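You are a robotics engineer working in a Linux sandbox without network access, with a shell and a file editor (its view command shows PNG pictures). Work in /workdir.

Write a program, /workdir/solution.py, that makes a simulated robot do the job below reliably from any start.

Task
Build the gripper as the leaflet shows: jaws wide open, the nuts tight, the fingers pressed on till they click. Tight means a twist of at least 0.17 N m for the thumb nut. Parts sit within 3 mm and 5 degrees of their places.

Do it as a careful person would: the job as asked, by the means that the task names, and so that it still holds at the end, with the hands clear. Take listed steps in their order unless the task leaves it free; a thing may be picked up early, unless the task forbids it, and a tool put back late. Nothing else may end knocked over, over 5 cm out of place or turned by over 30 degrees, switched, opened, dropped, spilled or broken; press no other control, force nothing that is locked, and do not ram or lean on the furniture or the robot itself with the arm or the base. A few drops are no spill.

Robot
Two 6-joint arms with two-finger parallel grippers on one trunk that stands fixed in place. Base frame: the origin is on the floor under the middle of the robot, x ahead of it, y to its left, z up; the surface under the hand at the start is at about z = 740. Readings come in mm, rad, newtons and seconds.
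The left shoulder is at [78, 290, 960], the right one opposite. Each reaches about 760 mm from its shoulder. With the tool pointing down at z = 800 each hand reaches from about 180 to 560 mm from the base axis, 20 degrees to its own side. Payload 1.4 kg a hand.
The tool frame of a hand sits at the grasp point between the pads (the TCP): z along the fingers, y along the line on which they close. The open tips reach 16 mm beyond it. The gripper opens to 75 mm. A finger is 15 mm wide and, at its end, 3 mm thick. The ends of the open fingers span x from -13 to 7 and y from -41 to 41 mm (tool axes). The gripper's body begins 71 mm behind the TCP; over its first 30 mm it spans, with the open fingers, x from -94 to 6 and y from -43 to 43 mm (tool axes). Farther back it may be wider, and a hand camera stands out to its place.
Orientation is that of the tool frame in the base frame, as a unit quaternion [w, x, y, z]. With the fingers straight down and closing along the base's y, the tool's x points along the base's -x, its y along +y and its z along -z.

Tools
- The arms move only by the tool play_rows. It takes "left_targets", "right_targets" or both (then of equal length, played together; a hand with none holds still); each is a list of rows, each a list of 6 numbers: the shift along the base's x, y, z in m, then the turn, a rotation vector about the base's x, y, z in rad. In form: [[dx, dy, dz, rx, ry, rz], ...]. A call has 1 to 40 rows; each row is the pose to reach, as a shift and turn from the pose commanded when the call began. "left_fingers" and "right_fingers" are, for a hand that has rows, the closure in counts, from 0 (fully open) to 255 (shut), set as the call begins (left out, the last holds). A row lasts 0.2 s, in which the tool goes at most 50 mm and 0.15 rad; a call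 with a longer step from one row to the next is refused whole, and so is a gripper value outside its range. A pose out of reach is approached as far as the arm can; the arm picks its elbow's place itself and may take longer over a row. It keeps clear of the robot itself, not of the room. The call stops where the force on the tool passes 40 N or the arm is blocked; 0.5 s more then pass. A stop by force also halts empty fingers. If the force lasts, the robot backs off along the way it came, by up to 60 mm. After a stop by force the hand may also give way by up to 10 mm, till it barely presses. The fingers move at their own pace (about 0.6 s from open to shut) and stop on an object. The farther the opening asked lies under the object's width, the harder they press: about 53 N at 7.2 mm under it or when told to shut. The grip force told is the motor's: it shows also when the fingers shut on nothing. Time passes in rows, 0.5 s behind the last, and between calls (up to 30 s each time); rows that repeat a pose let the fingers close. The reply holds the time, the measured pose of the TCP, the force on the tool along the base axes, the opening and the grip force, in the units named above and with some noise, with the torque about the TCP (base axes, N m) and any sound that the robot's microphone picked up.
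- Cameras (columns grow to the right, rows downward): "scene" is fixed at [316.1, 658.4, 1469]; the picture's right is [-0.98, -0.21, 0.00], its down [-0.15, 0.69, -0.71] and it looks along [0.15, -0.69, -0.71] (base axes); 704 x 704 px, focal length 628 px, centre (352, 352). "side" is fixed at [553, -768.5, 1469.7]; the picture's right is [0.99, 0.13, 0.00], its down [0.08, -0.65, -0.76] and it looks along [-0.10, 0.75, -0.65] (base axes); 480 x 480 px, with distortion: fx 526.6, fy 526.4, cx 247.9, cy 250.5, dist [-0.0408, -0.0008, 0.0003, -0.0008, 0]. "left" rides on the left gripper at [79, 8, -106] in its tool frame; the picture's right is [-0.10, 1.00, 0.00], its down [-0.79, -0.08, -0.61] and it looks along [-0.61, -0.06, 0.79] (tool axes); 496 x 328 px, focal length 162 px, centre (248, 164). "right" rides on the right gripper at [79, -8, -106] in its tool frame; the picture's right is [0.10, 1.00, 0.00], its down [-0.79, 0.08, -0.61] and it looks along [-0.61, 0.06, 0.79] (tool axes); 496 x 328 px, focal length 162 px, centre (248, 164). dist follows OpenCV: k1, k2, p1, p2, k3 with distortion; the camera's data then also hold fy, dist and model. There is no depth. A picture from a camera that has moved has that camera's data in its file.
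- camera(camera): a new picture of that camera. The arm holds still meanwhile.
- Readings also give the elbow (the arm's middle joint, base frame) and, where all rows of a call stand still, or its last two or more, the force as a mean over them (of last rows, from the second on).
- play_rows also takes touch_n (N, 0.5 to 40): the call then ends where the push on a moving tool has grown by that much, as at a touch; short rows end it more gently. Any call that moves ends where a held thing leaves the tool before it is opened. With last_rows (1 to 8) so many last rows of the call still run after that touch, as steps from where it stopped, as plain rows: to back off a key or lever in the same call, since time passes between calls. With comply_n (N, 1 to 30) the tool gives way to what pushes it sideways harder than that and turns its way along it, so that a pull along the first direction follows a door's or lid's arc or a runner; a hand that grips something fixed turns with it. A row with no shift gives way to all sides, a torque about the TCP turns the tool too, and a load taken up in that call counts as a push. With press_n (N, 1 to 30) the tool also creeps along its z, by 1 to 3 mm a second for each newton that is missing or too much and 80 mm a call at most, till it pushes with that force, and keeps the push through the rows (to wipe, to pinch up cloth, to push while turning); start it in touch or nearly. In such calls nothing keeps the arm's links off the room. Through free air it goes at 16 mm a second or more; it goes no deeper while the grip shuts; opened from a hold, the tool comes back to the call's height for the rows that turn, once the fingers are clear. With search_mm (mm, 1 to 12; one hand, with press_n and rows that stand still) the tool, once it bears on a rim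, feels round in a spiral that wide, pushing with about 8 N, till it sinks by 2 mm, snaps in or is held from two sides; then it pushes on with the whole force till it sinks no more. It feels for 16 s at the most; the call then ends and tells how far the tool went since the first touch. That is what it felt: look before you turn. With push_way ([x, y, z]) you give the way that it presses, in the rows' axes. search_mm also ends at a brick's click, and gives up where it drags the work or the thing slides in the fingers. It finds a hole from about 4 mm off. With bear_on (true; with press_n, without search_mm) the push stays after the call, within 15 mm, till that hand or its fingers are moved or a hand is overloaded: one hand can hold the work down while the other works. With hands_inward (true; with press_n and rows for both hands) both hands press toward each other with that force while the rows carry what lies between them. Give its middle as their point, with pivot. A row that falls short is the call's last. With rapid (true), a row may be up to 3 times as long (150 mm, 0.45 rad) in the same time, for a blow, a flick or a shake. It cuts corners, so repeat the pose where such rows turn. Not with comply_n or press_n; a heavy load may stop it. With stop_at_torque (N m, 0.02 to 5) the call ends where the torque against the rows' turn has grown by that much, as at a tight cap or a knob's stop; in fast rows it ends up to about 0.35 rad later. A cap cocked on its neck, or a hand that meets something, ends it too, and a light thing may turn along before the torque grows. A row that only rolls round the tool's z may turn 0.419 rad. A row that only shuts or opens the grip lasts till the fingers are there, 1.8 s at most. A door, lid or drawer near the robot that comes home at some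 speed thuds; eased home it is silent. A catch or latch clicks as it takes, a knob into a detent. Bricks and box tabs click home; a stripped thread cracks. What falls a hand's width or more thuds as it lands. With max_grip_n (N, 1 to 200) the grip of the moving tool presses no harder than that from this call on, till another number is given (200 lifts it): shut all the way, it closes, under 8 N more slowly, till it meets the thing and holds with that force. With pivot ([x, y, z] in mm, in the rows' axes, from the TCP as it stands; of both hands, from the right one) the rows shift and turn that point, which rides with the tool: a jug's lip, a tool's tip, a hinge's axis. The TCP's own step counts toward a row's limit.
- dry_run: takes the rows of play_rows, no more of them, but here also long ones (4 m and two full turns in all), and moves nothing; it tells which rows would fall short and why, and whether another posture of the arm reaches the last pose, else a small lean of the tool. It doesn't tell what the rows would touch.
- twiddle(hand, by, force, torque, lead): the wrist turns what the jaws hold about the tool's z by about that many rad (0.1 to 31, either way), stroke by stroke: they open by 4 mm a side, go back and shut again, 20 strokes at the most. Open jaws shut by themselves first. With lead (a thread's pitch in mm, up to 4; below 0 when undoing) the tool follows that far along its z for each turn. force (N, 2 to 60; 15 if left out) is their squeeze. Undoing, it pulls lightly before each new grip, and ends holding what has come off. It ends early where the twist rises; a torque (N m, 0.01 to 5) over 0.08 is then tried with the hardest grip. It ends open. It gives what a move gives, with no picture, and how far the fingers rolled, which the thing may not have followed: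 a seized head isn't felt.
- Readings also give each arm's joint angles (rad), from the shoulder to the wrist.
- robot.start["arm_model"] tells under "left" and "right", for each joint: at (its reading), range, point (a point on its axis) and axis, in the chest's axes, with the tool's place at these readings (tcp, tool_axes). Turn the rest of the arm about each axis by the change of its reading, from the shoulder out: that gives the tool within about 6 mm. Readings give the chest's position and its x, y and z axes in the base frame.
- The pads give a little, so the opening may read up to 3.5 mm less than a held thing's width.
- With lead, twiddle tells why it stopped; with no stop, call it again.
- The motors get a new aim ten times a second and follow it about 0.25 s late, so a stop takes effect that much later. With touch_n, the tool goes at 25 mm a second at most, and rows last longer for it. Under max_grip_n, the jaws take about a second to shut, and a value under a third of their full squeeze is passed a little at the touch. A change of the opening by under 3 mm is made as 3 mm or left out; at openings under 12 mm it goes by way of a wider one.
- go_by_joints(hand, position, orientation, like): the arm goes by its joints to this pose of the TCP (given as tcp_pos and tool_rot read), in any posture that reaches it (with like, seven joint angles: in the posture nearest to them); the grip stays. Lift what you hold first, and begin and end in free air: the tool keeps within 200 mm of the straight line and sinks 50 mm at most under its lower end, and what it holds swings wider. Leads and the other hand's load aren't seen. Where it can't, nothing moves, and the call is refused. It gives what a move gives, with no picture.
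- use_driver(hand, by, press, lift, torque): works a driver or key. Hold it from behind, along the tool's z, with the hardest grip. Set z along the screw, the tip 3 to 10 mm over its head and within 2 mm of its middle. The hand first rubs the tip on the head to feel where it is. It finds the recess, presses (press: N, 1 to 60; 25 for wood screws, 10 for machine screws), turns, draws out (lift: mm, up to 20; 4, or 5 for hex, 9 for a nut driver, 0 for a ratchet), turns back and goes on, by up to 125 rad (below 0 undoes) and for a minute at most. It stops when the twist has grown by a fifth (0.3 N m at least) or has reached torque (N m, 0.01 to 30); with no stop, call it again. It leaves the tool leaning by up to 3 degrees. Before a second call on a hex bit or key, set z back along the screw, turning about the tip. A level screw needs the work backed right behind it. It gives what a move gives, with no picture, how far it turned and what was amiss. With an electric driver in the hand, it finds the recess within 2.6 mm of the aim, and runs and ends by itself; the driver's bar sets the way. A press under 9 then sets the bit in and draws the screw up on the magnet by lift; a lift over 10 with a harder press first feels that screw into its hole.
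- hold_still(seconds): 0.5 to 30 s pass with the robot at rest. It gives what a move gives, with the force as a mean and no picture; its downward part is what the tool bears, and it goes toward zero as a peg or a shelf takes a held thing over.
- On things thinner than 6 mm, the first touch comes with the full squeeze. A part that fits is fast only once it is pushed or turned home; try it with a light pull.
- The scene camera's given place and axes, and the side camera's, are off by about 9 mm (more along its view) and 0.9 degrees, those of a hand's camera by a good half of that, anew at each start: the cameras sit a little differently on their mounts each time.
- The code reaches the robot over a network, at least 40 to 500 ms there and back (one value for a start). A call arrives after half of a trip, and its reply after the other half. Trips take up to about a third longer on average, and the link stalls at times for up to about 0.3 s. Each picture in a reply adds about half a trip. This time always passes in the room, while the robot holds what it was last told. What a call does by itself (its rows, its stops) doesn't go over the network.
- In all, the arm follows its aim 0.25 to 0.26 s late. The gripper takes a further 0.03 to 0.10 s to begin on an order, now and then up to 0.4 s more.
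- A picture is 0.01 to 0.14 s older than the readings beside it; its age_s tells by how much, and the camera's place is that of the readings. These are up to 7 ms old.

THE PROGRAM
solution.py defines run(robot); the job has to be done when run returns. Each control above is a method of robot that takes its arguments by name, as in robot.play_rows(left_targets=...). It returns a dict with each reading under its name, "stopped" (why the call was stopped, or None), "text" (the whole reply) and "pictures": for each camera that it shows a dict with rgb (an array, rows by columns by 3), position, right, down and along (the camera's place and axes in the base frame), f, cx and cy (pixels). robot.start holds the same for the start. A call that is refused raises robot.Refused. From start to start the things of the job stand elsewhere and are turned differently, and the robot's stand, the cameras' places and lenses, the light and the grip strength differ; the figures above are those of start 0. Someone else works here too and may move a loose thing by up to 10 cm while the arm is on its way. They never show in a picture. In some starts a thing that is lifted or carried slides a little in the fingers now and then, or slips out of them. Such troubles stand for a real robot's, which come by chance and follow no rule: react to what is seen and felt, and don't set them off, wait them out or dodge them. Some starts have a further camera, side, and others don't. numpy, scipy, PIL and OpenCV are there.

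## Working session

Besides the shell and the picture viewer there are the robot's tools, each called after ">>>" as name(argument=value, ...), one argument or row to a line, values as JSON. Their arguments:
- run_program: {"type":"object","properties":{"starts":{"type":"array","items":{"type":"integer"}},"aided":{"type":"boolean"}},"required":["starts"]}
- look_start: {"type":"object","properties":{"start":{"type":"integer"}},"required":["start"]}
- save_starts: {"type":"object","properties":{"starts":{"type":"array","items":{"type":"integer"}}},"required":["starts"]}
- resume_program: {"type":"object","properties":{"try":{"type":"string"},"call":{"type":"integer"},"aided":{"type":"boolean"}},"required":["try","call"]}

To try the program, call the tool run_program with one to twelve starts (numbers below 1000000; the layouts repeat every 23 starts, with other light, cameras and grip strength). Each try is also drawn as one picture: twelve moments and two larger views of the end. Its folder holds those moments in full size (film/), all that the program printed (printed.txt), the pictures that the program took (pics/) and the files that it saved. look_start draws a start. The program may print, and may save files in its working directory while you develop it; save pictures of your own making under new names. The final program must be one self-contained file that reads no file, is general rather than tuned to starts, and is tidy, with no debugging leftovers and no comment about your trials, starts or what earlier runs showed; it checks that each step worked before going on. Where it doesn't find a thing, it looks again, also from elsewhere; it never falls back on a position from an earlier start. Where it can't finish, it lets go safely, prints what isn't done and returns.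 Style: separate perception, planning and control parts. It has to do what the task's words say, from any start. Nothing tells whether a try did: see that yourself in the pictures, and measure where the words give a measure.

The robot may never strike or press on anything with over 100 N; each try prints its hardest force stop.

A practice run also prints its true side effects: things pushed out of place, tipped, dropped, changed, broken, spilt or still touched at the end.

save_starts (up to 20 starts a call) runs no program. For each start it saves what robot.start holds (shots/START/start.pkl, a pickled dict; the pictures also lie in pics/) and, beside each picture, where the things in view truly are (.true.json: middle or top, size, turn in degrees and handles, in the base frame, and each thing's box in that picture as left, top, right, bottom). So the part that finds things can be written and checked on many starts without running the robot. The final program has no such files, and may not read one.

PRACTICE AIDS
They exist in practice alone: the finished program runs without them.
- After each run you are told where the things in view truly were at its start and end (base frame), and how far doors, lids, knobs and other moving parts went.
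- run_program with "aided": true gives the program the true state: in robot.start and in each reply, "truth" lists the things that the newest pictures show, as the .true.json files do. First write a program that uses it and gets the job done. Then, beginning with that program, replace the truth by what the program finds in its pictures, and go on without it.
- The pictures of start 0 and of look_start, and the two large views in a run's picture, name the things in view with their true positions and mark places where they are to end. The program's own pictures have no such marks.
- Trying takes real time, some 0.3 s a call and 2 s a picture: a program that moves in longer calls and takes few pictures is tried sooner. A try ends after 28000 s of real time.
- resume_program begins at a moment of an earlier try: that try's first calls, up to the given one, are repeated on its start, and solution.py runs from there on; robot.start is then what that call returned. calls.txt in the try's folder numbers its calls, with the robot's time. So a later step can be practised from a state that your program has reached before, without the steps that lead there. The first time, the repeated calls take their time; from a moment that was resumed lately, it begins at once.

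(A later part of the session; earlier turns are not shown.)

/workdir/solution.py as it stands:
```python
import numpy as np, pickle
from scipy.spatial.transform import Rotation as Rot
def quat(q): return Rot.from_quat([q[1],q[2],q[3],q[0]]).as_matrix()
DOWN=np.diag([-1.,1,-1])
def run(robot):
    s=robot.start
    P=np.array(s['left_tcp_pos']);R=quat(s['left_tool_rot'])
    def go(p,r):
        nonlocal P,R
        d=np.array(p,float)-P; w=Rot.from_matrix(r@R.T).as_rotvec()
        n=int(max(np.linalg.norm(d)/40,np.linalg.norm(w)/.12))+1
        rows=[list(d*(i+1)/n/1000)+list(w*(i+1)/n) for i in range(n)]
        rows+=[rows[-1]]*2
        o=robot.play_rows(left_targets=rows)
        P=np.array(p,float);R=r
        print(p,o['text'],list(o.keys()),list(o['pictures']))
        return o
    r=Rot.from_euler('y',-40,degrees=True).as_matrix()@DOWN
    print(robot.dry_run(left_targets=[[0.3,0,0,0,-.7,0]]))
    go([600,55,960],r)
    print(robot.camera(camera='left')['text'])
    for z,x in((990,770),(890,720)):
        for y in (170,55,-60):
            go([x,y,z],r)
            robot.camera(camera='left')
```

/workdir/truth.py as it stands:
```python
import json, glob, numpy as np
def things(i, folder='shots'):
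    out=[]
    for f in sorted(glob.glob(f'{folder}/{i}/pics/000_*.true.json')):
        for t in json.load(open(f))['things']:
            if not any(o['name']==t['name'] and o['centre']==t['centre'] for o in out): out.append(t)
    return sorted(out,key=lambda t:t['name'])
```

View /workdir/v/a.png

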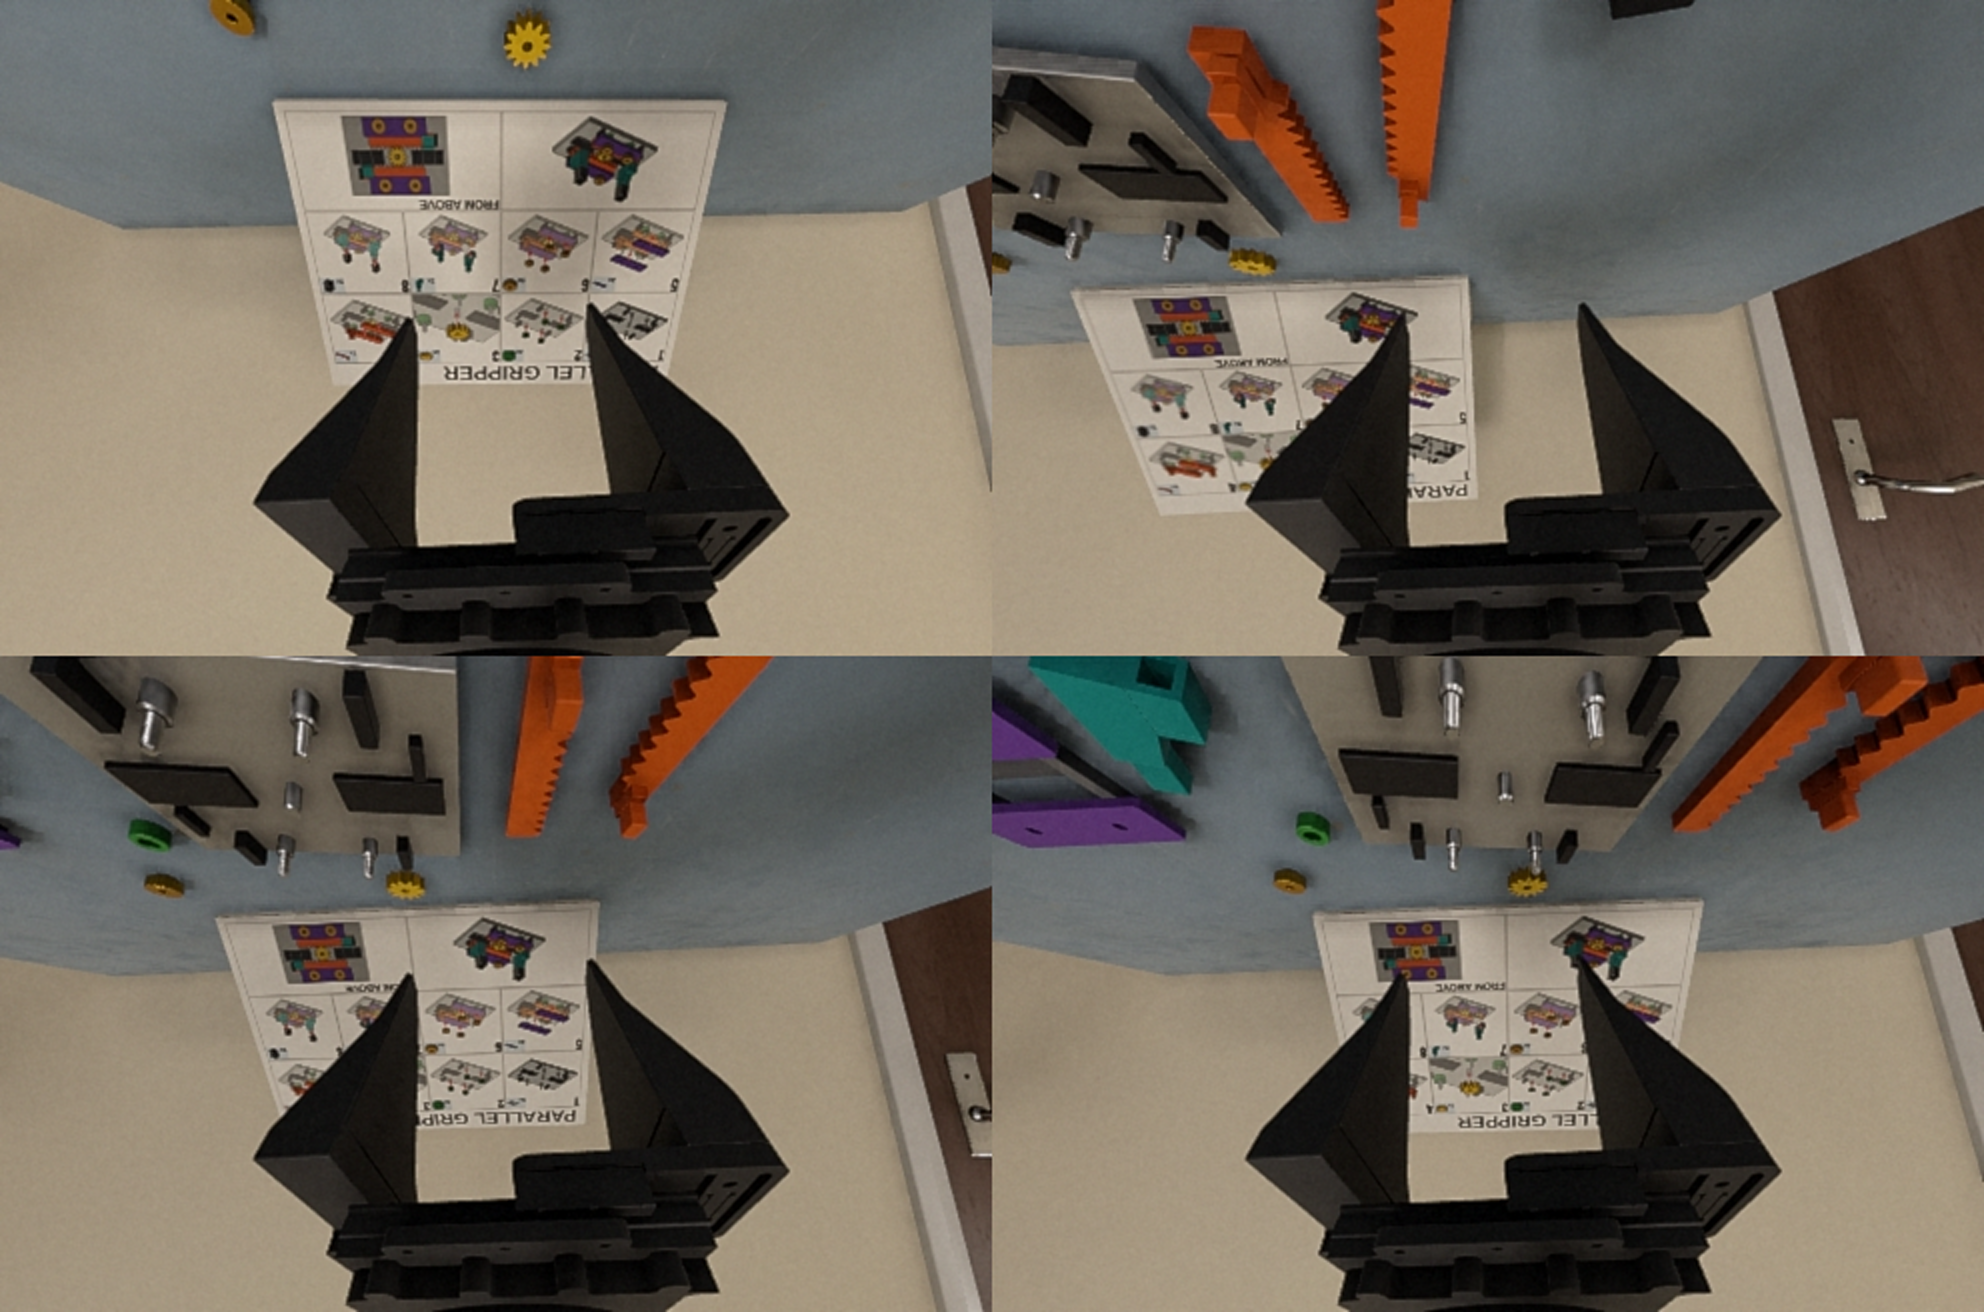

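View /workdir/v/b.png

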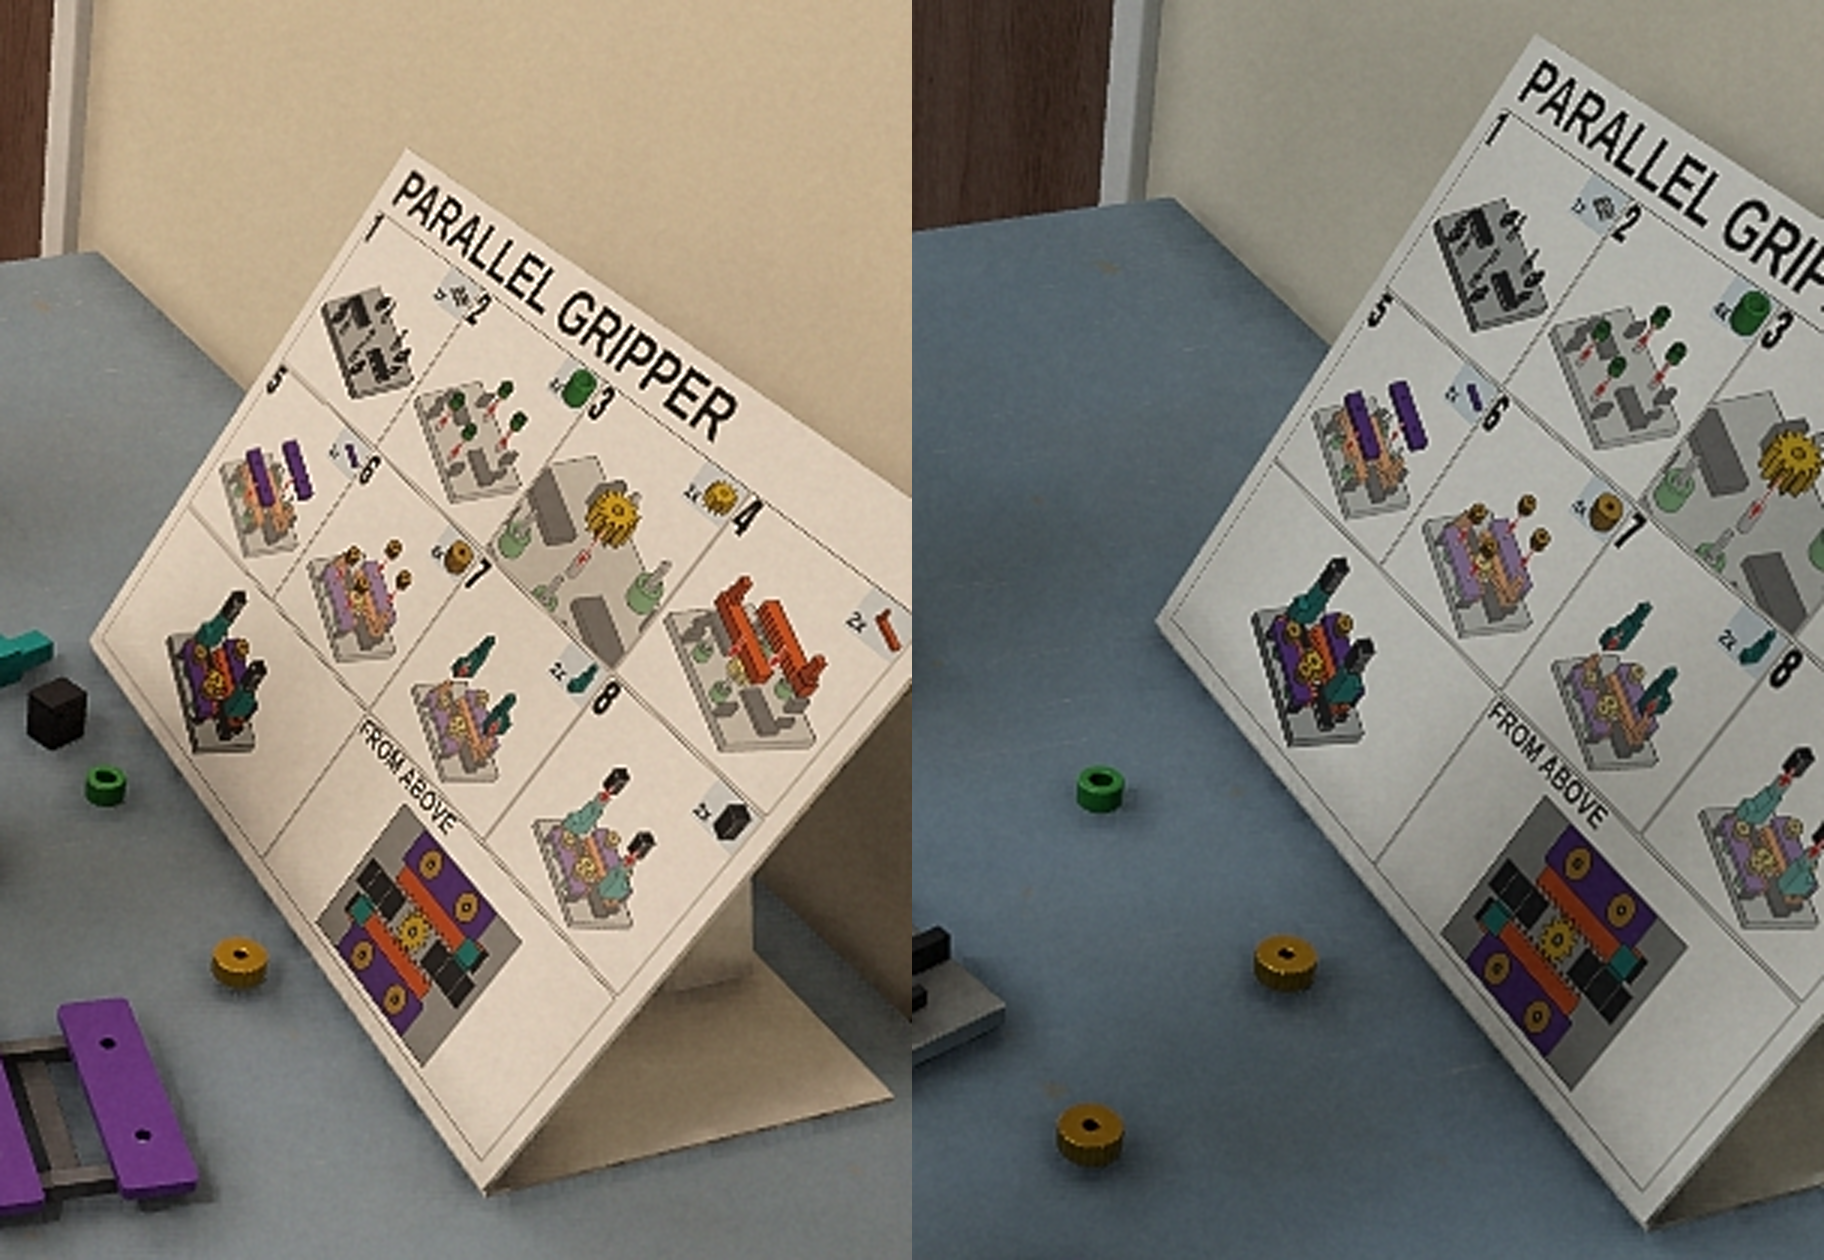

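```bash
cd /workdir; cat > leaf.py <<'E'
import pickle, cv2, numpy as np, glob
s=pickle.load(open('shots/8/start.pkl','rb'))
im=s['pictures']['scene']['rgb'][:,:,::-1]
W,H=1600,1280
def o(x,y): return [400+x/3,100+y/3]
# leaflet grid points
src=np.float32([o(407,148),o(90,640),o(483,1195),o(755,498)]); 
src=np.float32([o(385,212),o(104,638),o(476,1163),o(755,498)])
dst=np.float32([[40,160],[40,1240],[1560,1240],[1180,160]])
Hm=cv2.getPerspectiveTransform(src,dst)
ref=cv2.warpPerspective(im,Hm,(W,H),flags=cv2.INTER_CUBIC)
cv2.imwrite('v/a.png',ref)
sift=cv2.SIFT_create()
sc=0.4
def g(a): return cv2.cvtColor(a,cv2.COLOR_BGR2GRAY)
def hp(a):
    a=g(a).astype(np.float32); return a/(cv2.GaussianBlur(a,(0,0),25)+5)
refs=cv2.resize(ref,None,fx=sc,fy=sc,interpolation=cv2.INTER_AREA)
k0,d0=sift.detectAndCompute(g(refs),None)
p8=s['pictures']['scene']
def Pm(p):
    K=np.array([[p['f'],0,p['cx']],[0,p['f'],p['cy']],[0,0,1]]);R=np.array([p['right'],p['down'],p['along']])
    return K@np.c_[R,-R@p['position']]
out=[]
for i in range(40):
  si=pickle.load(open(f'shots/{i}/start.pkl','rb'))
  for c in ('scene','side'):
    if c not in si['pictures']: continue
    p=si['pictures'][c]; im=p['rgb'][:,:,::-1]
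    # rough plane
    A=np.array([[0,-.3,0,0],[0,0,0,0]])
    M=np.array([[0,-0.115,900],[-0.27,0,350],[0,-0.235,1040],[0,0,1]])
    M=np.array([[0,-0.2,960],[-0.5,0,450],[0,-0.4,1150],[0,0,1]])
    S=np.diag([0.27/sc/0.5,0.27/sc/0.45,1])
    Hr=Pm(p)@M@S
    w=cv2.warpPerspective(im,Hr,(800,800),flags=cv2.INTER_CUBIC|cv2.WARP_INVERSE_MAP)
    k,d=sift.detectAndCompute(g(w),None)
    if d is None: continue
    m=[a for a,b in cv2.BFMatcher().knnMatch(d0,d,k=2) if a.distance<.8*b.distance]
    if len(m)<12: continue
    Hh,inl=cv2.findHomography(np.float32([k0[a.queryIdx].pt for a in m]),np.float32([k[a.trainIdx].pt for a in m]),cv2.RANSAC,3)
    if Hh is None or inl.sum()<14: continue
    Hf=Hr@Hh
    w=cv2.warpPerspective(im,Hf,refs.shape[1::-1],flags=cv2.INTER_CUBIC|cv2.WARP_INVERSE_MAP,borderMode=cv2.BORDER_REPLICATE)
    mk=cv2.warpPerspective(np.full(im.shape[:2],255,np.uint8),Hf,refs.shape[1::-1],flags=cv2.INTER_NEAREST|cv2.WARP_INVERSE_MAP)
    try:
        cc,He=cv2.findTransformECC(hp(refs),hp(w),np.eye(3,dtype=np.float32),cv2.MOTION_HOMOGRAPHY,(3,100,1e-6),cv2.erode(mk,np.ones((9,9))),5)
    except Exception as e: continue
    print(i,c,inl.sum(),round(cc,2))
    if cc>.75: out.append((im,Hf@He@np.array([[sc,0,sc/2-.5],[0,sc,sc/2-.5],[0,0,1]])))
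acc=np.zeros((H,W,3));wt=np.zeros((H,W))
for im,Hf in out:
    w=cv2.warpPerspective(im,Hf,(W,H),flags=cv2.INTER_LANCZOS4|cv2.WARP_INVERSE_MAP).astype(np.float32)
    mk=cv2.warpPerspective(np.ones(im.shape[:2],np.float32),Hf,(W,H),flags=cv2.INTER_NEAREST|cv2.WARP_INVERSE_MAP)
    mk=cv2.erode(mk,np.ones((15,15)))
    if mk.sum()<1000: continue
    w=w/np.percentile(w[mk>0],80,axis=0)
    acc+=w*mk[...,None];wt+=mk
a=acc/np.maximum(wt,1)[...,None]
a=a+1.5*(a-cv2.GaussianBlur(a,(0,0),4))
cv2.imwrite('v/leaflet.png',np.clip(a,0,1)**.8*255)
E
python3 leaf.py | wc -l
```

```text
72[ WARN:0@61.257] global loadsave.cpp:1063 imwrite_ Unsupported depth image for selected encoder is fallbacked to CV_8U.
```

View /workdir/v/leaflet.png

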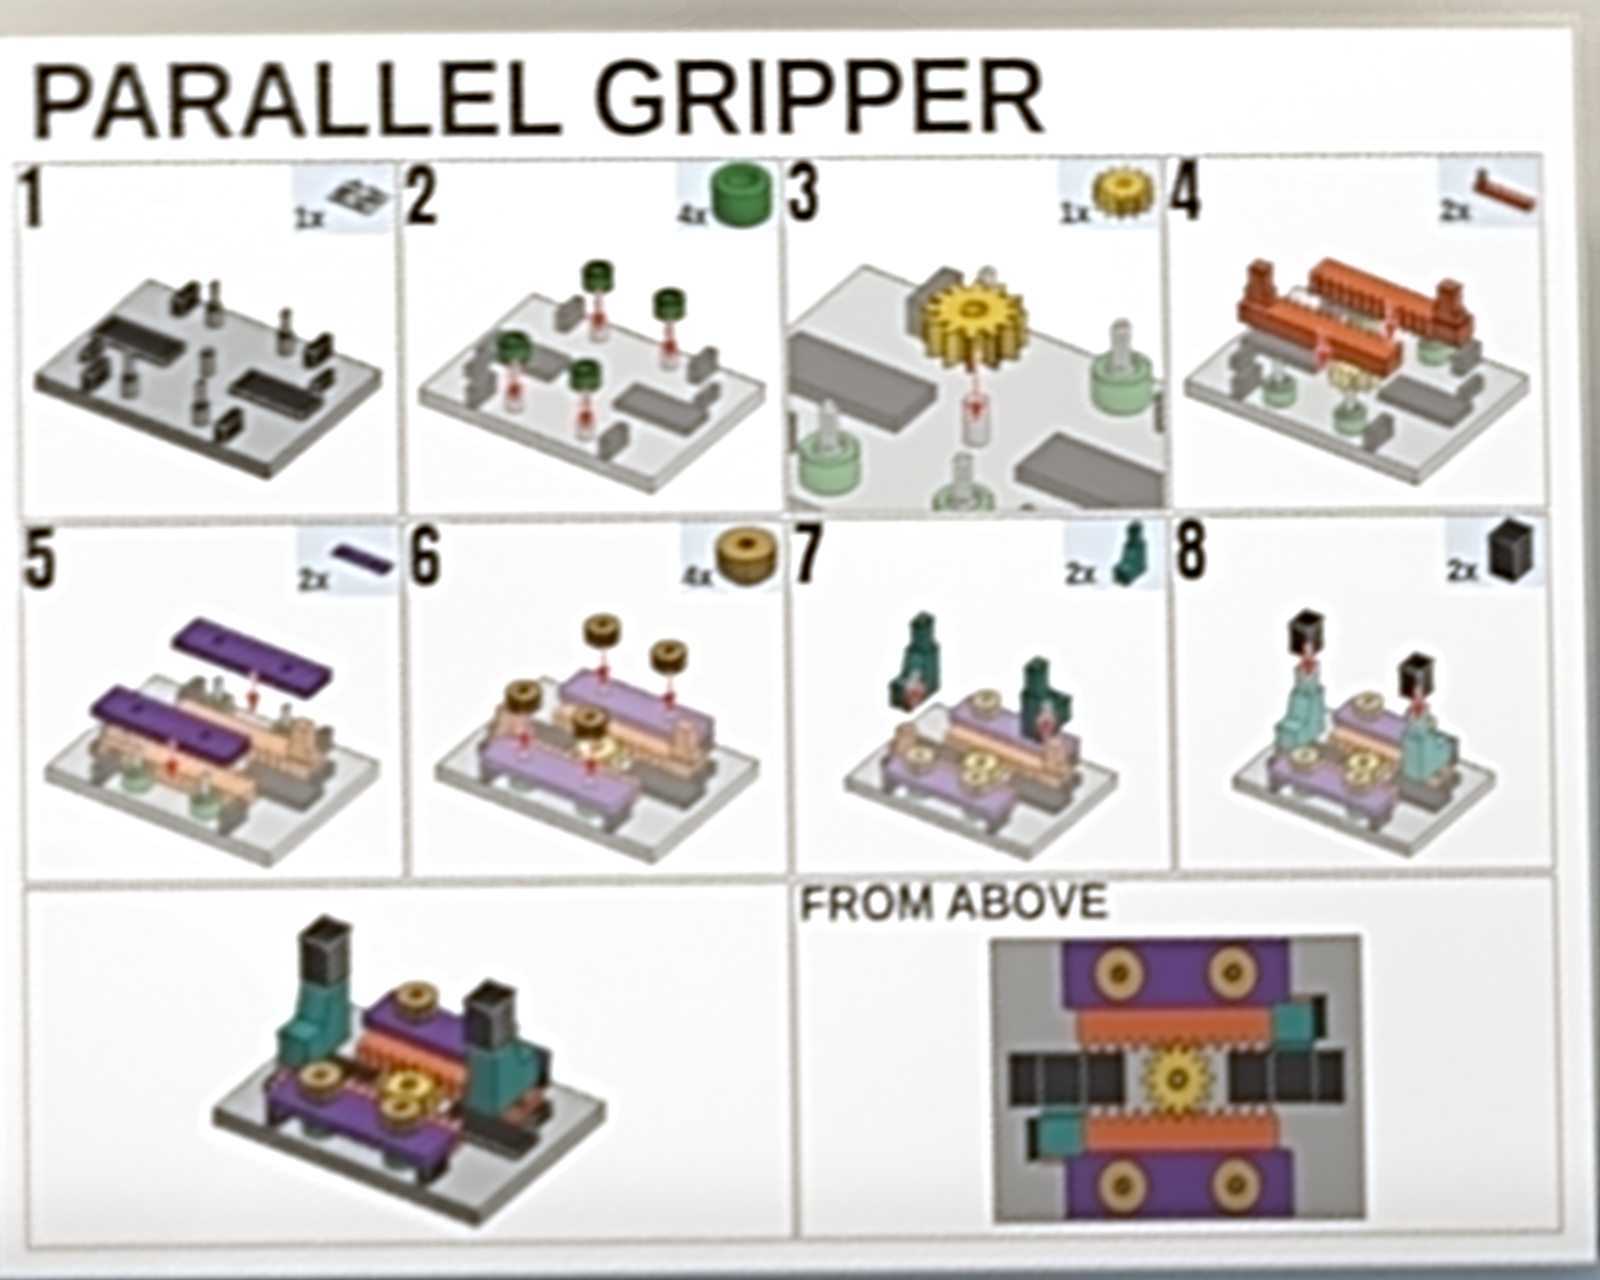

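```bash
cd /workdir; python3 -c "
from truth import *
for i in range(23):
    T=things(i)
    s=''
    for t in T:
        c=np.array(t['centre'][:2]); dl=np.linalg.norm(c-[60,300]); dr=np.linalg.norm(c-[60,-300])
        d=min(dl,dr)
        if d>590 or t['name']=='gripper palm' or d<260: s+=f\" {t['name'].split()[-1]}({c[0]:.0f},{c[1]:.0f}) L{dl:.0f} R{dr:.0f} |\"
    print(i,s)
for i in range(23,40):
    a=[t for t in things(i) if t['name']=='gripper palm'][0];b=[t for t in things(i-23) if t['name']=='gripper palm'][0]
    print(i,a['centre'],b['centre'],a['yaw'],b['yaw'],end='; ')
"

```

```text
0  palm(571,61) L564 R626 | wheel(608,-66) L659 R596 | pinion(695,80) L672 R740 | nut(666,-122) L738 R632 |
1  palm(328,199) L286 R566 | rack(657,385) L603 R909 |
2  pad(655,97) L629 R715 | palm(531,73) L523 R601 | wheel(251,-315) L644 R192 | strip(675,-195) L789 R624 | nut(645,43) L639 R678 |
3  finger(681,36) L675 R706 | palm(346,68) L368 R466 | wheel(672,-197) L788 R621 | pinion(686,-38) L711 R679 | nut(255,-152) L492 R245 |
4  finger(656,117) L623 R727 | palm(503,34) L517 R555 | strip(626,-133) L713 R590 | nut(667,206) L614 R790 |
5  pad(266,179) L239 R521 | palm(387,-75) L498 R397 | wheel(599,25) L605 R629 | wheel(740,-298) L906 R680 |
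6  pad(673,26) L671 R694 | palm(515,-50) L574 R519 | wheel(293,-356) L696 R240 | pinion(615,16) L623 R639 |
7  palm(507,-119) L613 R482 | wheel(619,-79) L675 R601 |
8  pad(671,10) L676 R685 | finger(659,81) L638 R710 | palm(530,-5) L560 R555 | wheel(675,-46) L706 R665 | nut(677,-190) L788 R627 |
9  pad(675,164) L630 R770 | palm(620,15) L628 R643 | wheel(278,-250) L592 R224 | nut(783,-262) L916 R724 | rack(255,258) L199 R591 |
10  finger(635,-41) L669 R631 | palm(523,113) L499 R620 | rack(663,133) L626 R742 |
11  finger(644,123) L610 R721 | palm(386,45) L414 R475 | nut(656,-27) L680 R656 |
12  palm(405,88) L405 R519 | strip(631,-94) L694 R607 | nut(785,-130) L843 R745 | rack(294,358) L241 R698 |
13  palm(515,50) L519 R574 | wheel(766,-183) L855 R716 | pinion(628,-9) L647 R638 |
14  palm(506,95) L491 R596 | strip(663,-190) L777 R613 | rack(689,71) L669 R730 |
15  pad(634,6) L645 R650 | finger(654,-185) L767 R605 | palm(518,-98) L607 R501 | wheel(643,-480) L974 R610 |
16  palm(515,211) L464 R684 | wheel(620,64) L608 R668 | wheel(669,112) L637 R735 | strip(630,-139) L719 R592 | nut(270,-167) L512 R249 |
17  finger(610,83) L591 R670 | palm(481,132) L453 R603 | wheel(659,184) L610 R770 | wheel(591,3) L608 R611 |
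18  palm(508,15) L531 R548 | wheel(665,-417) L938 R616 | wheel(279,-305) L643 R219 | rack(629,-77) L683 R611 |
19  palm(603,-7) L624 R617 | nut(737,-298) L903 R677 | rack(711,250) L653 R852 |
20  palm(474,-47) L540 R485 | wheel(652,14) L657 R670 | wheel(634,-452) L946 R594 | nut(674,-120) L744 R640 |
21  finger(676,85) L652 R726 | palm(556,-81) L625 R542 | wheel(291,-257) L603 R235 | pinion(695,-66) L733 R677 | nut(671,-432) L953 R625 |
22  finger(598,-4) L618 R614 | palm(323,-111) L488 R324 | wheel(665,-335) L877 R606 | pinion(621,-110) L695 R592 |
23 [571.0, 61.0, 760.0] [571.0, 61.0, 760.0] -100.0 -100.0; 24 [328.0, 199.0, 760.0] [328.0, 199.0, 760.0] -80.0 -80.0; 25 [531.0, 73.0, 760.0] [531.0, 73.0, 760.0] -88.0 -88.0; 26 [346.0, 68.0, 760.0] [346.0, 68.0, 760.0] 115.0 115.0; 27 [503.0, 34.0, 760.0] [503.0, 34.0, 760.0] 7.0 7.0; 28 [387.0, -75.0, 760.0] [387.0, -75.0, 760.0] -133.0 -133.0; 29 [515.0, -50.0, 760.0] [515.0, -50.0, 760.0] -90.0 -90.0; 30 [507.0, -119.0, 760.0] [507.0, -119.0, 760.0] -89.0 -89.0; 31 [530.0, -5.0, 760.0] [530.0, -5.0, 760.0] -83.0 -83.0; 32 [620.0, 15.0, 760.0] [620.0, 15.0, 760.0] 179.0 179.0; 33 [523.0, 113.0, 760.0] [523.0, 113.0, 760.0] -93.0 -93.0; 34 [386.0, 45.0, 760.0] [386.0, 45.0, 760.0] 58.0 58.0; 35 [405.0, 88.0, 760.0] [405.0, 88.0, 760.0] 177.0 177.0; 36 [515.0, 50.0, 760.0] [515.0, 50.0, 760.0] -90.0 -90.0; 37 [506.0, 95.0, 760.0] [506.0, 95.0, 760.0] -96.0 -96.0; 38 [518.0, -98.0, 760.0] [518.0, -98.0, 760.0] -92.0 -92.0; 39 [515.0, 211.0, 760.0] [515.0, 211.0, 760.0] 98.0 98.0; 
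```

```bash
cd /workdir; python3 -c "
import pickle, cv2, numpy as np
from scipy.spatial.transform import Rotation as Rot
np.set_printoptions(precision=4,suppress=True,linewidth=200)
ims=[]
for i in range(12):
    s=pickle.load(open(f'shots/{i}/start.pkl','rb'))
    for h in ('left','right'):
        p=s['pictures'][h]
        q=s[h+'_tool_rot'];R=np.array(s['arm_model'][h]['tool_axes']).T
        if h=='left': print(i,h,R.T@(p['position']-s[h+'_tcp_pos']),R.T@p['right'],R.T@p['along'],p['f'],p['cx'],p['cy'])
    im=s['pictures']['left']['rgb'][:,:,::-1]
    ims.append(im)
g=np.vstack([np.hstack(ims[r*4:r*4+4]) for r in range(3)])
cv2.imwrite('v/a.png',g)
print(pickle.load(open(f'shots/1/start.pkl','rb'))['arm_model'])
"

```

```text
0 left [  79.236     6.9674 -105.7046] [-0.0973  0.9953 -0.0009] [-0.6098 -0.0589  0.7903] 162.1 248.0 164.0
1 left [  79.3131    8.3414 -105.6302] [-0.0975  0.9952 -0.0009] [-0.6097 -0.0589  0.7904] 162.1 248.0 164.0
2 left [  78.5621    7.7453 -105.4231] [-0.0997  0.995   0.0002] [-0.6084 -0.0611  0.7912] 162.1 248.0 164.0
3 left [  78.5091    8.0667 -105.3602] [-0.0973  0.9953 -0.0006] [-0.6089 -0.059   0.7911] 162.1 248.0 164.0
4 left [  79.8205    6.9746 -105.4496] [-0.0986  0.9952  0.0003] [-0.6094 -0.0607  0.7906] 162.1 248.0 164.0
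5 left [  80.2221    8.7111 -105.2583] [-0.0982  0.9952  0.0006] [-0.609  -0.0606  0.7909] 162.1 248.0 164.0
6 left [  78.259     6.7366 -103.3376] [-0.0989  0.9951 -0.0005] [-0.6089 -0.0602  0.791 ] 162.1 248.0 164.0
7 left [  78.6408    8.1037 -105.1576] [-0.0974  0.9953  0.0002] [-0.609  -0.0598  0.7908] 162.1 248.0 164.0
8 left [  78.6689    8.5156 -105.7143] [-0.0978  0.9952 -0.0001] [-0.6091 -0.0597  0.7909] 162.1 248.0 164.0
9 left [  79.2599    7.1238 -104.8298] [-0.0974  0.9951  0.0012] [-0.6084 -0.0606  0.7914] 162.1 248.0 164.0
10 left [  79.5182    8.7232 -105.4121] [-0.0999  0.995   0.0011] [-0.6089 -0.062   0.7908] 162.1 248.0 164.0
11 left [  78.5434    7.2165 -105.3695] [-0.0972  0.9953 -0.0015] [-0.6095 -0.0583  0.7906] 162.1 248.0 164.0
{'left': {'at': [-0.54786, 0.10612, 0.0, 1.81532, 1.23081, 1.5769, -0.53564], 'range': [[-2.58309, 3.01942], [-1.53589, 2.05949], [0.0, 0.0], [0.03491, 3.05433], [-1.53589, 1.53589], [0.03491, 3.10669], [-2.05949, 2.05949]], 'point': [[60.0, 300.0, -40.9], [77.1, 310.4, 0.0], [77.1, 310.4, 0.0], [101.0, 325.0, 262.5], [315.0, 455.5, 234.7], [348.0, 475.7, 160.3], [313.9, 455.1, 125.4]], 'axis': [[0.0, 0.0, -1.0], [-0.5208, 0.8537, 0.0], [0.0, 0.0, 0.0], [-0.5208, 0.8537, 0.0], [-0.5208, 0.8537, 0.0], [0.8536, 0.5208, -0.0106], [0.0123, 0.0002, 0.9999]], 'slides': [False, False, False, False, False, False, False], 'tcp': [268.3, 454.6, -5.0], 'tool_axes': [[-0.9999, -0.0122, 0.0123], [-0.0122, 0.9999, -0.0001], [-0.0123, -0.0002, -0.9999]]}, 'right': {'at': [0.34453, 0.32638, 0.0, 1.53397, 1.28177, 1.5598, 0.33807], 'range': [[-2.58309, 3.01942], [-1.53589, 2.05949], [0.0, 0.0], [0.03491, 3.05433], [-1.53589, 1.53589], [0.03491, 3.10669], [-2.05949, 2.05949]], 'point': [[60.0, -300.0, -40.9], [78.8, -293.2, 0.0], [78.8, -293.2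, 0.0], [158.5, -264.6, 250.1], [395.6, -179.5, 237.6], [432.7, -166.2, 163.6], [395.4, -179.2, 128.3]], 'axis': [[0.0, 0.0, 1.0], [-0.3378, 0.9412, 0.0], [0.0, 0.0, 0.0], [-0.3378, 0.9412, 0.0], [-0.3378, 0.9412, 0.0], [-0.9412, -0.3378, 0.0005], [-0.0042, 0.0103, -0.9999]], 'slides': [False, False, False, False, False, False, False], 'tcp': [350.9, -178.1, -2.5], 'tool_axes': [[-1.0, -0.0065, 0.0041], [-0.0065, 0.9999, 0.0103], [-0.0042, 0.0103, -0.9999]]}}
```

View /workdir/v/a.png

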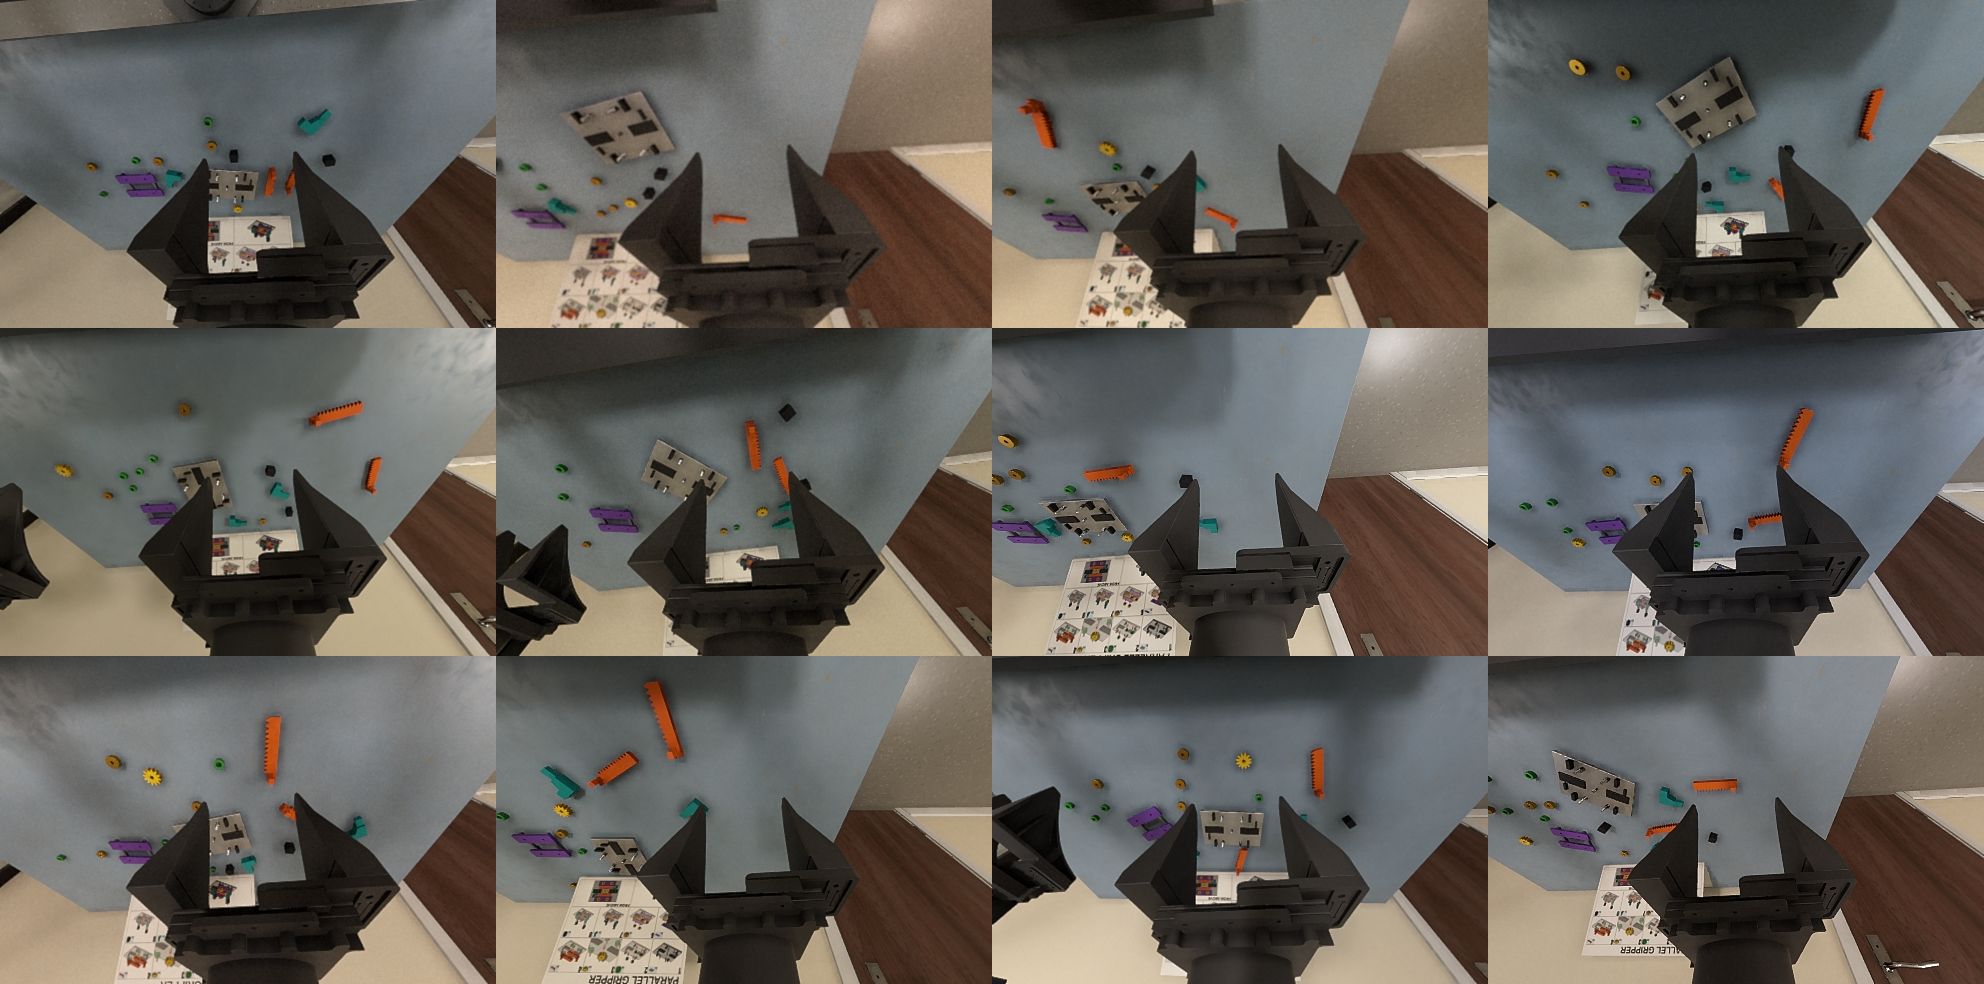

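```bash
cd /workdir; python3 -c "
import pickle, numpy as np
np.set_printoptions(precision=3,suppress=True,linewidth=200)
rows=[]
for i in range(40):
    s=pickle.load(open(f'shots/{i}/start.pkl','rb'))
    for h in ('left','right'):
        m=s['arm_model'][h]; P=np.array(m['point']);A=np.array(m['axis']);q=np.array(m['at'])
        R=np.array(m['tool_axes']).T; t=np.array(m['tcp'])
        yaw=-q[0] if h=='left' else q[0]
        e=np.array([np.cos(yaw),np.sin(yaw),0]);n=np.array([-np.sin(yaw),np.cos(yaw),0]);z=np.array([0,0,1.])
        def fr(a): return np.array([e*np.sin(a)+z*np.cos(a),-e*np.cos(a)+z*np.sin(a),n])
        W=P[5]+A[5]*((P[6]-P[5])@A[5])
        rows.append(np.r_[(P[1]-P[0])@e,fr(q[1])@(P[3]-P[1]),fr(q[1]+q[3])@(P[4]-P[3]),fr(q[1]+q[3]+q[4])@(W-P[4]),R.T@(t-W),R.T@(t-P[6])])
        if i<2: print(h,q, fr(q[1]+q[3]+q[4])@R, fr(q[1]+q[3]+q[4])@A[5],fr(q[1]+q[3]+q[4])@A[6])
rows=np.array(rows);print(rows[::2].mean(0),rows[::2].std(0),rows[1::2].mean(0),sep='\n')
"

```

```text
left [0.502 0.196 0.    1.56  1.381 1.581 0.488] [[ 0.004 -0.009  1.   ]
 [-0.883 -0.469 -0.   ]
 [-0.469  0.883  0.01 ]] [ 0.  1. -0.] [-1.    0.   -0.01]
right [-0.592  0.103  0.     1.825  1.216  1.579 -0.578] [[-0.005  0.007  1.   ]
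 [-0.837 -0.547  0.   ]
 [-0.547  0.837 -0.009]] [ 0. -1.  0.] [ 1.     0.    -0.009]
left [-0.548  0.106  0.     1.815  1.231  1.577 -0.536] [[-0.003 -0.005  1.   ]
 [-0.86   0.51   0.   ]
 [ 0.51   0.86   0.006]] [-0.  1. -0.] [-1.    -0.    -0.006]
right [0.345 0.326 0.    1.534 1.282 1.56  0.338] [[-0.004 -0.01   1.   ]
 [-0.943  0.332  0.   ]
 [ 0.332  0.943  0.011]] [ 0. -1. -0.] [1.    0.    0.011]
[ 19.999 264.002   0.008   0.002 245.001  59.993  -0.001  73.983   0.01    0.023  44.      0.009 166.305  44.002  -0.    130.993]
[0.027 0.029 0.043 0.043 0.046 0.047 0.044 0.041 0.04  0.035 0.04  0.041 0.04  0.039 0.038 0.033]
[ 20.001 263.993  -0.004  -0.002 244.995  59.999   0.001  73.999  -0.008  -0.024  43.998   0.002 166.299  44.003   0.014 130.998]
```

```bash
cd /workdir; mkdir -p exp; cat > exp/base.py <<'E'
import numpy as np, pickle, cv2, time
from scipy.spatial.transform import Rotation as Rot
np.set_printoptions(precision=3,suppress=True,linewidth=200)
def rx(a): c,s=np.cos(a),np.sin(a); return np.array([[1,0,0],[0,c,-s],[0,s,c]])
def ry(a): c,s=np.cos(a),np.sin(a); return np.array([[c,0,s],[0,1,0],[-s,0,c]])
def rz(a): c,s=np.cos(a),np.sin(a); return np.array([[c,-s,0],[s,c,0],[0,0,1]])
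def quat(q): return Rot.from_quat([q[1],q[2],q[3],q[0]]).as_matrix()
def toquat(R): q=Rot.from_matrix(R).as_quat(); return [float(q[3]),float(q[0]),float(q[1]),float(q[2])]
def logm(R): return Rot.from_matrix(R).as_rotvec()
def expm(w): return Rot.from_rotvec(w).as_matrix()
def pose(R,p):
    T=np.eye(4);T[:3,:3]=R;T[:3,3]=p;return T
def inv(T): return pose(T[:3,:3].T,-T[:3,:3].T@T[:3,3])
SH={'left':np.array([60.,300,960]),'right':np.array([60.,-300,960])}
SG={'left':1,'right':-1}
def uni(h,j):
    g=SG[h]; return np.array([-g*j[0],j[1],j[3],j[4],g*(j[5]-np.pi/2),-g*j[6]])
def raw(h,q):
    g=SG[h]; return [float(v) for v in (-g*q[0],q[1],0,q[2],q[3],g*q[4]+np.pi/2,-g*q[5])]
def fk(h,q):
    a=q[1]+q[2];b=a+q[3]
    p=np.array([20.,0,0])+ry(q[1])@[0,0,264]+ry(a)@[-60,0,245]+ry(b)@[0,0,74]
    R=rz(q[0])@ry(b)@rx(-q[4])@rz(q[5])
    return pose(R,SH[h]+rz(q[0])@p+R@[44,0,166.3])
LO=np.array([-2.5,-1.53,.035,-1.535,-1.53,-2.059]);HI=np.array([2.5,2.05,3.05,1.535,1.53,2.059])
def ik(h,T):
    R=T[:3,:3];W=T[:3,3]-R@[44,0,166.3]-SH[h]
    yaw=np.arctan2(W[1],W[0]);M=rz(-yaw)@R
    s=np.arcsin(np.clip(M[1,2],-1,1));b=np.arctan2(M[0,2],M[2,2])%(2*np.pi)
    N=rx(s)@ry(-b)@M;rho=np.arctan2(N[1,0],N[0,0])
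    r=np.hypot(W[0],W[1])-20-74*np.sin(b);z=W[2]-74*np.cos(b)
    L=np.hypot(245,60);c=(r*r+z*z-264**2-L*L)/(2*264*L)
    if abs(c)>1: return None
    e=np.arccos(c);q2=np.arctan2(r,z)-np.arctan2(L*np.sin(e),264+L*np.cos(e));q3=e+np.arctan2(60,245)
    return np.array([yaw,q2,q3,b-q2-q3,s,rho])
DOWN=np.diag([-1.,1,-1])
def tool(h,p,tilt=0,roll=0,side=0):
    d=np.array(p,float)-SH[h];az=np.arctan2(d[1],d[0])
    return pose(rz(az)@rx(np.radians(side))@ry(-np.radians(tilt))@DOWN@rz(np.radians(roll)),p)
def readT(o,h): return pose(quat(o[h+'_tool_rot']),o[h+'_tcp_pos'])
class Rig:
    def __init__(s,robot):
        s.r=robot;s.o=robot.start;s.log=[];s.cmd={h:readT(s.o,h) for h in SH};s.rec('start',s.o)
    def rec(s,k,o,**kw):
        s.log.append(dict(kind=k,o=o,last=s.o,cmd={h:s.cmd[h].copy() for h in SH},wall=time.time(),**kw))
    def jump(s,h,T):
        s.o=s.r.go_by_joints(hand=h,position=[float(v) for v in T[:3,3]],orientation=toquat(T[:3,:3]));s.cmd[h]=T.copy();s.rec('jump',s.o);return s.o
    def path(s,h,Ts,fingers=None,**kw):
        C=s.cmd[h];rows=[[float(v) for v in np.r_[(T[:3,3]-C[:3,3])/1000,logm(T[:3,:3]@C[:3,:3].T)]] for T in Ts]
        a={h+'_targets':rows};a.update(kw)
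        if fingers is not None: a[h+'_fingers']=int(fingers)
        s.o=s.r.play_rows(**a);s.cmd[h]=Ts[-1].copy();s.rec('rows',s.o,hand=h,kw=kw,fingers=fingers)
        if s.o['stopped']: print('STOP',s.o['stopped'])
        for k in s.o:
            if 'reach' in k: print(k,s.o[k])
        return s.o
    def line(s,h,T,step=40,hold=1,**kw):
        C=s.cmd[h];d=T[:3,3]-C[:3,3];w=logm(T[:3,:3]@C[:3,:3].T)
        n=int(max(np.linalg.norm(d)/step,np.linalg.norm(w)/.12))+1
        return s.path(h,[pose(expm(w*k/n)@C[:3,:3],C[:3,3]+d*k/n) for k in range(1,n+1)]+[T]*hold,**kw)
    def jline(s,h,T,hold=1,**kw):
        a=ik(h,s.cmd[h]);b=ik(h,T);n=int(np.abs(b-a).sum()/.1)+2
        n=min(n,38)
        return s.path(h,[fk(h,a+(b-a)*k/n) for k in range(1,n+1)]+[T]*hold,**kw)
    def pic(s,c,**kw):
        o=s.r.camera(camera=c);s.rec('pic',o,cam=c,**kw);return o['pictures'][c]
    def q(s,h): return uni(h,s.o[h+'_joint angles'])
    def save(s): pickle.dump(s.log,open('log.pkl','wb'))
E
python3 -c "
import sys;sys.path.insert(0,'exp')
from base import *
for i in range(5):
    s=pickle.load(open(f'shots/{i}/start.pkl','rb'))
    for h in SH:
        q=uni(h,s['arm_model'][h]['at']);T=fk(h,q);print(T[:3,3]-s[h+'_tcp_pos'],T[:3,3]-s['arm_model'][h]['tcp'],logm(T[:3,:3]@readT(s,h)[:3,:3].T),ik(h,T)-q)
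"
cat > exp/e1.py <<'E'
def run(robot):
    g=Rig(robot);h='left'
    T0=tool(h,[450,200,850])
    t=time.time();o=g.jump(h,T0);print(o['text'],time.time()-t)
    q0=ik(h,T0)
    def show(tag):
        print(tag,'cmd',(ik(h,g.cmd[h])-q0)*1000,'q',(ik(h,readT(g.o,h))-q0)*1000,np.array(g.o[h+'_tcp_pos'])-T0[:3,3],g.o.get(h+'_mean force'))
    show('jump')
    for j in range(6):
        for d in list(range(0,41,5))+list(range(35,-41,-5))+[0]:
            q=q0.copy();q[j]+=d/1000*(1 if j<3 else 2)
            g.path(h,[fk(h,q)]*2);show(f'j{j}')
    print(g.o['text'])
    g.save()
E
cat exp/base.py exp/e1.py > solution.py
```

```text
[-0.167  0.073  0.129] [  0.033  -0.027 960.029] [ 0.001 -0.    -0.   ] [ 0. -0.  0. -0. -0. -0.]
[0.248 0.052 0.131] [  0.048   0.052 960.031] [0.002 0.    0.001] [ 0. -0.  0. -0.  0.  0.]
[-0.255 -0.04  -0.037] [ -0.055  -0.04  959.963] [-0.  0.  0.] [ 0. -0.  0. -0.  0.  0.]
[0.085 0.028 0.004] [ -0.015  -0.072 960.004] [0. 0. 0.] [-0. -0. -0.  0.  0.  0.]
[-0.266 -0.012  0.057] [ -0.066  -0.012 959.957] [0.001 0.    0.001] [-0. -0.  0. -0.  0. -0.]
[-0.089  0.039  0.009] [  0.011   0.039 960.009] [ 0.001 -0.001  0.001] [ 0. -0.  0.  0. -0.  0.]
[-0.148  0.226  0.028] [ -0.048   0.026 960.028] [-0.     0.001  0.002] [-0. -0. -0.  0.  0.  0.]
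[0.119 0.009 0.214] [  0.019   0.009 960.014] [ 0.001  0.001 -0.   ] [-0.  0. -0. -0. -0. -0.]
[ 0.095  0.302 -0.087] [ -0.005   0.002 960.013] [0.002 0.    0.   ] [ 0.  0. -0.  0.  0.  0.]
[ 0.018  0.036 -0.087] [  0.018  -0.064 960.013] [-0.     0.     0.002] [ 0. -0.  0. -0.  0.  0.]
```

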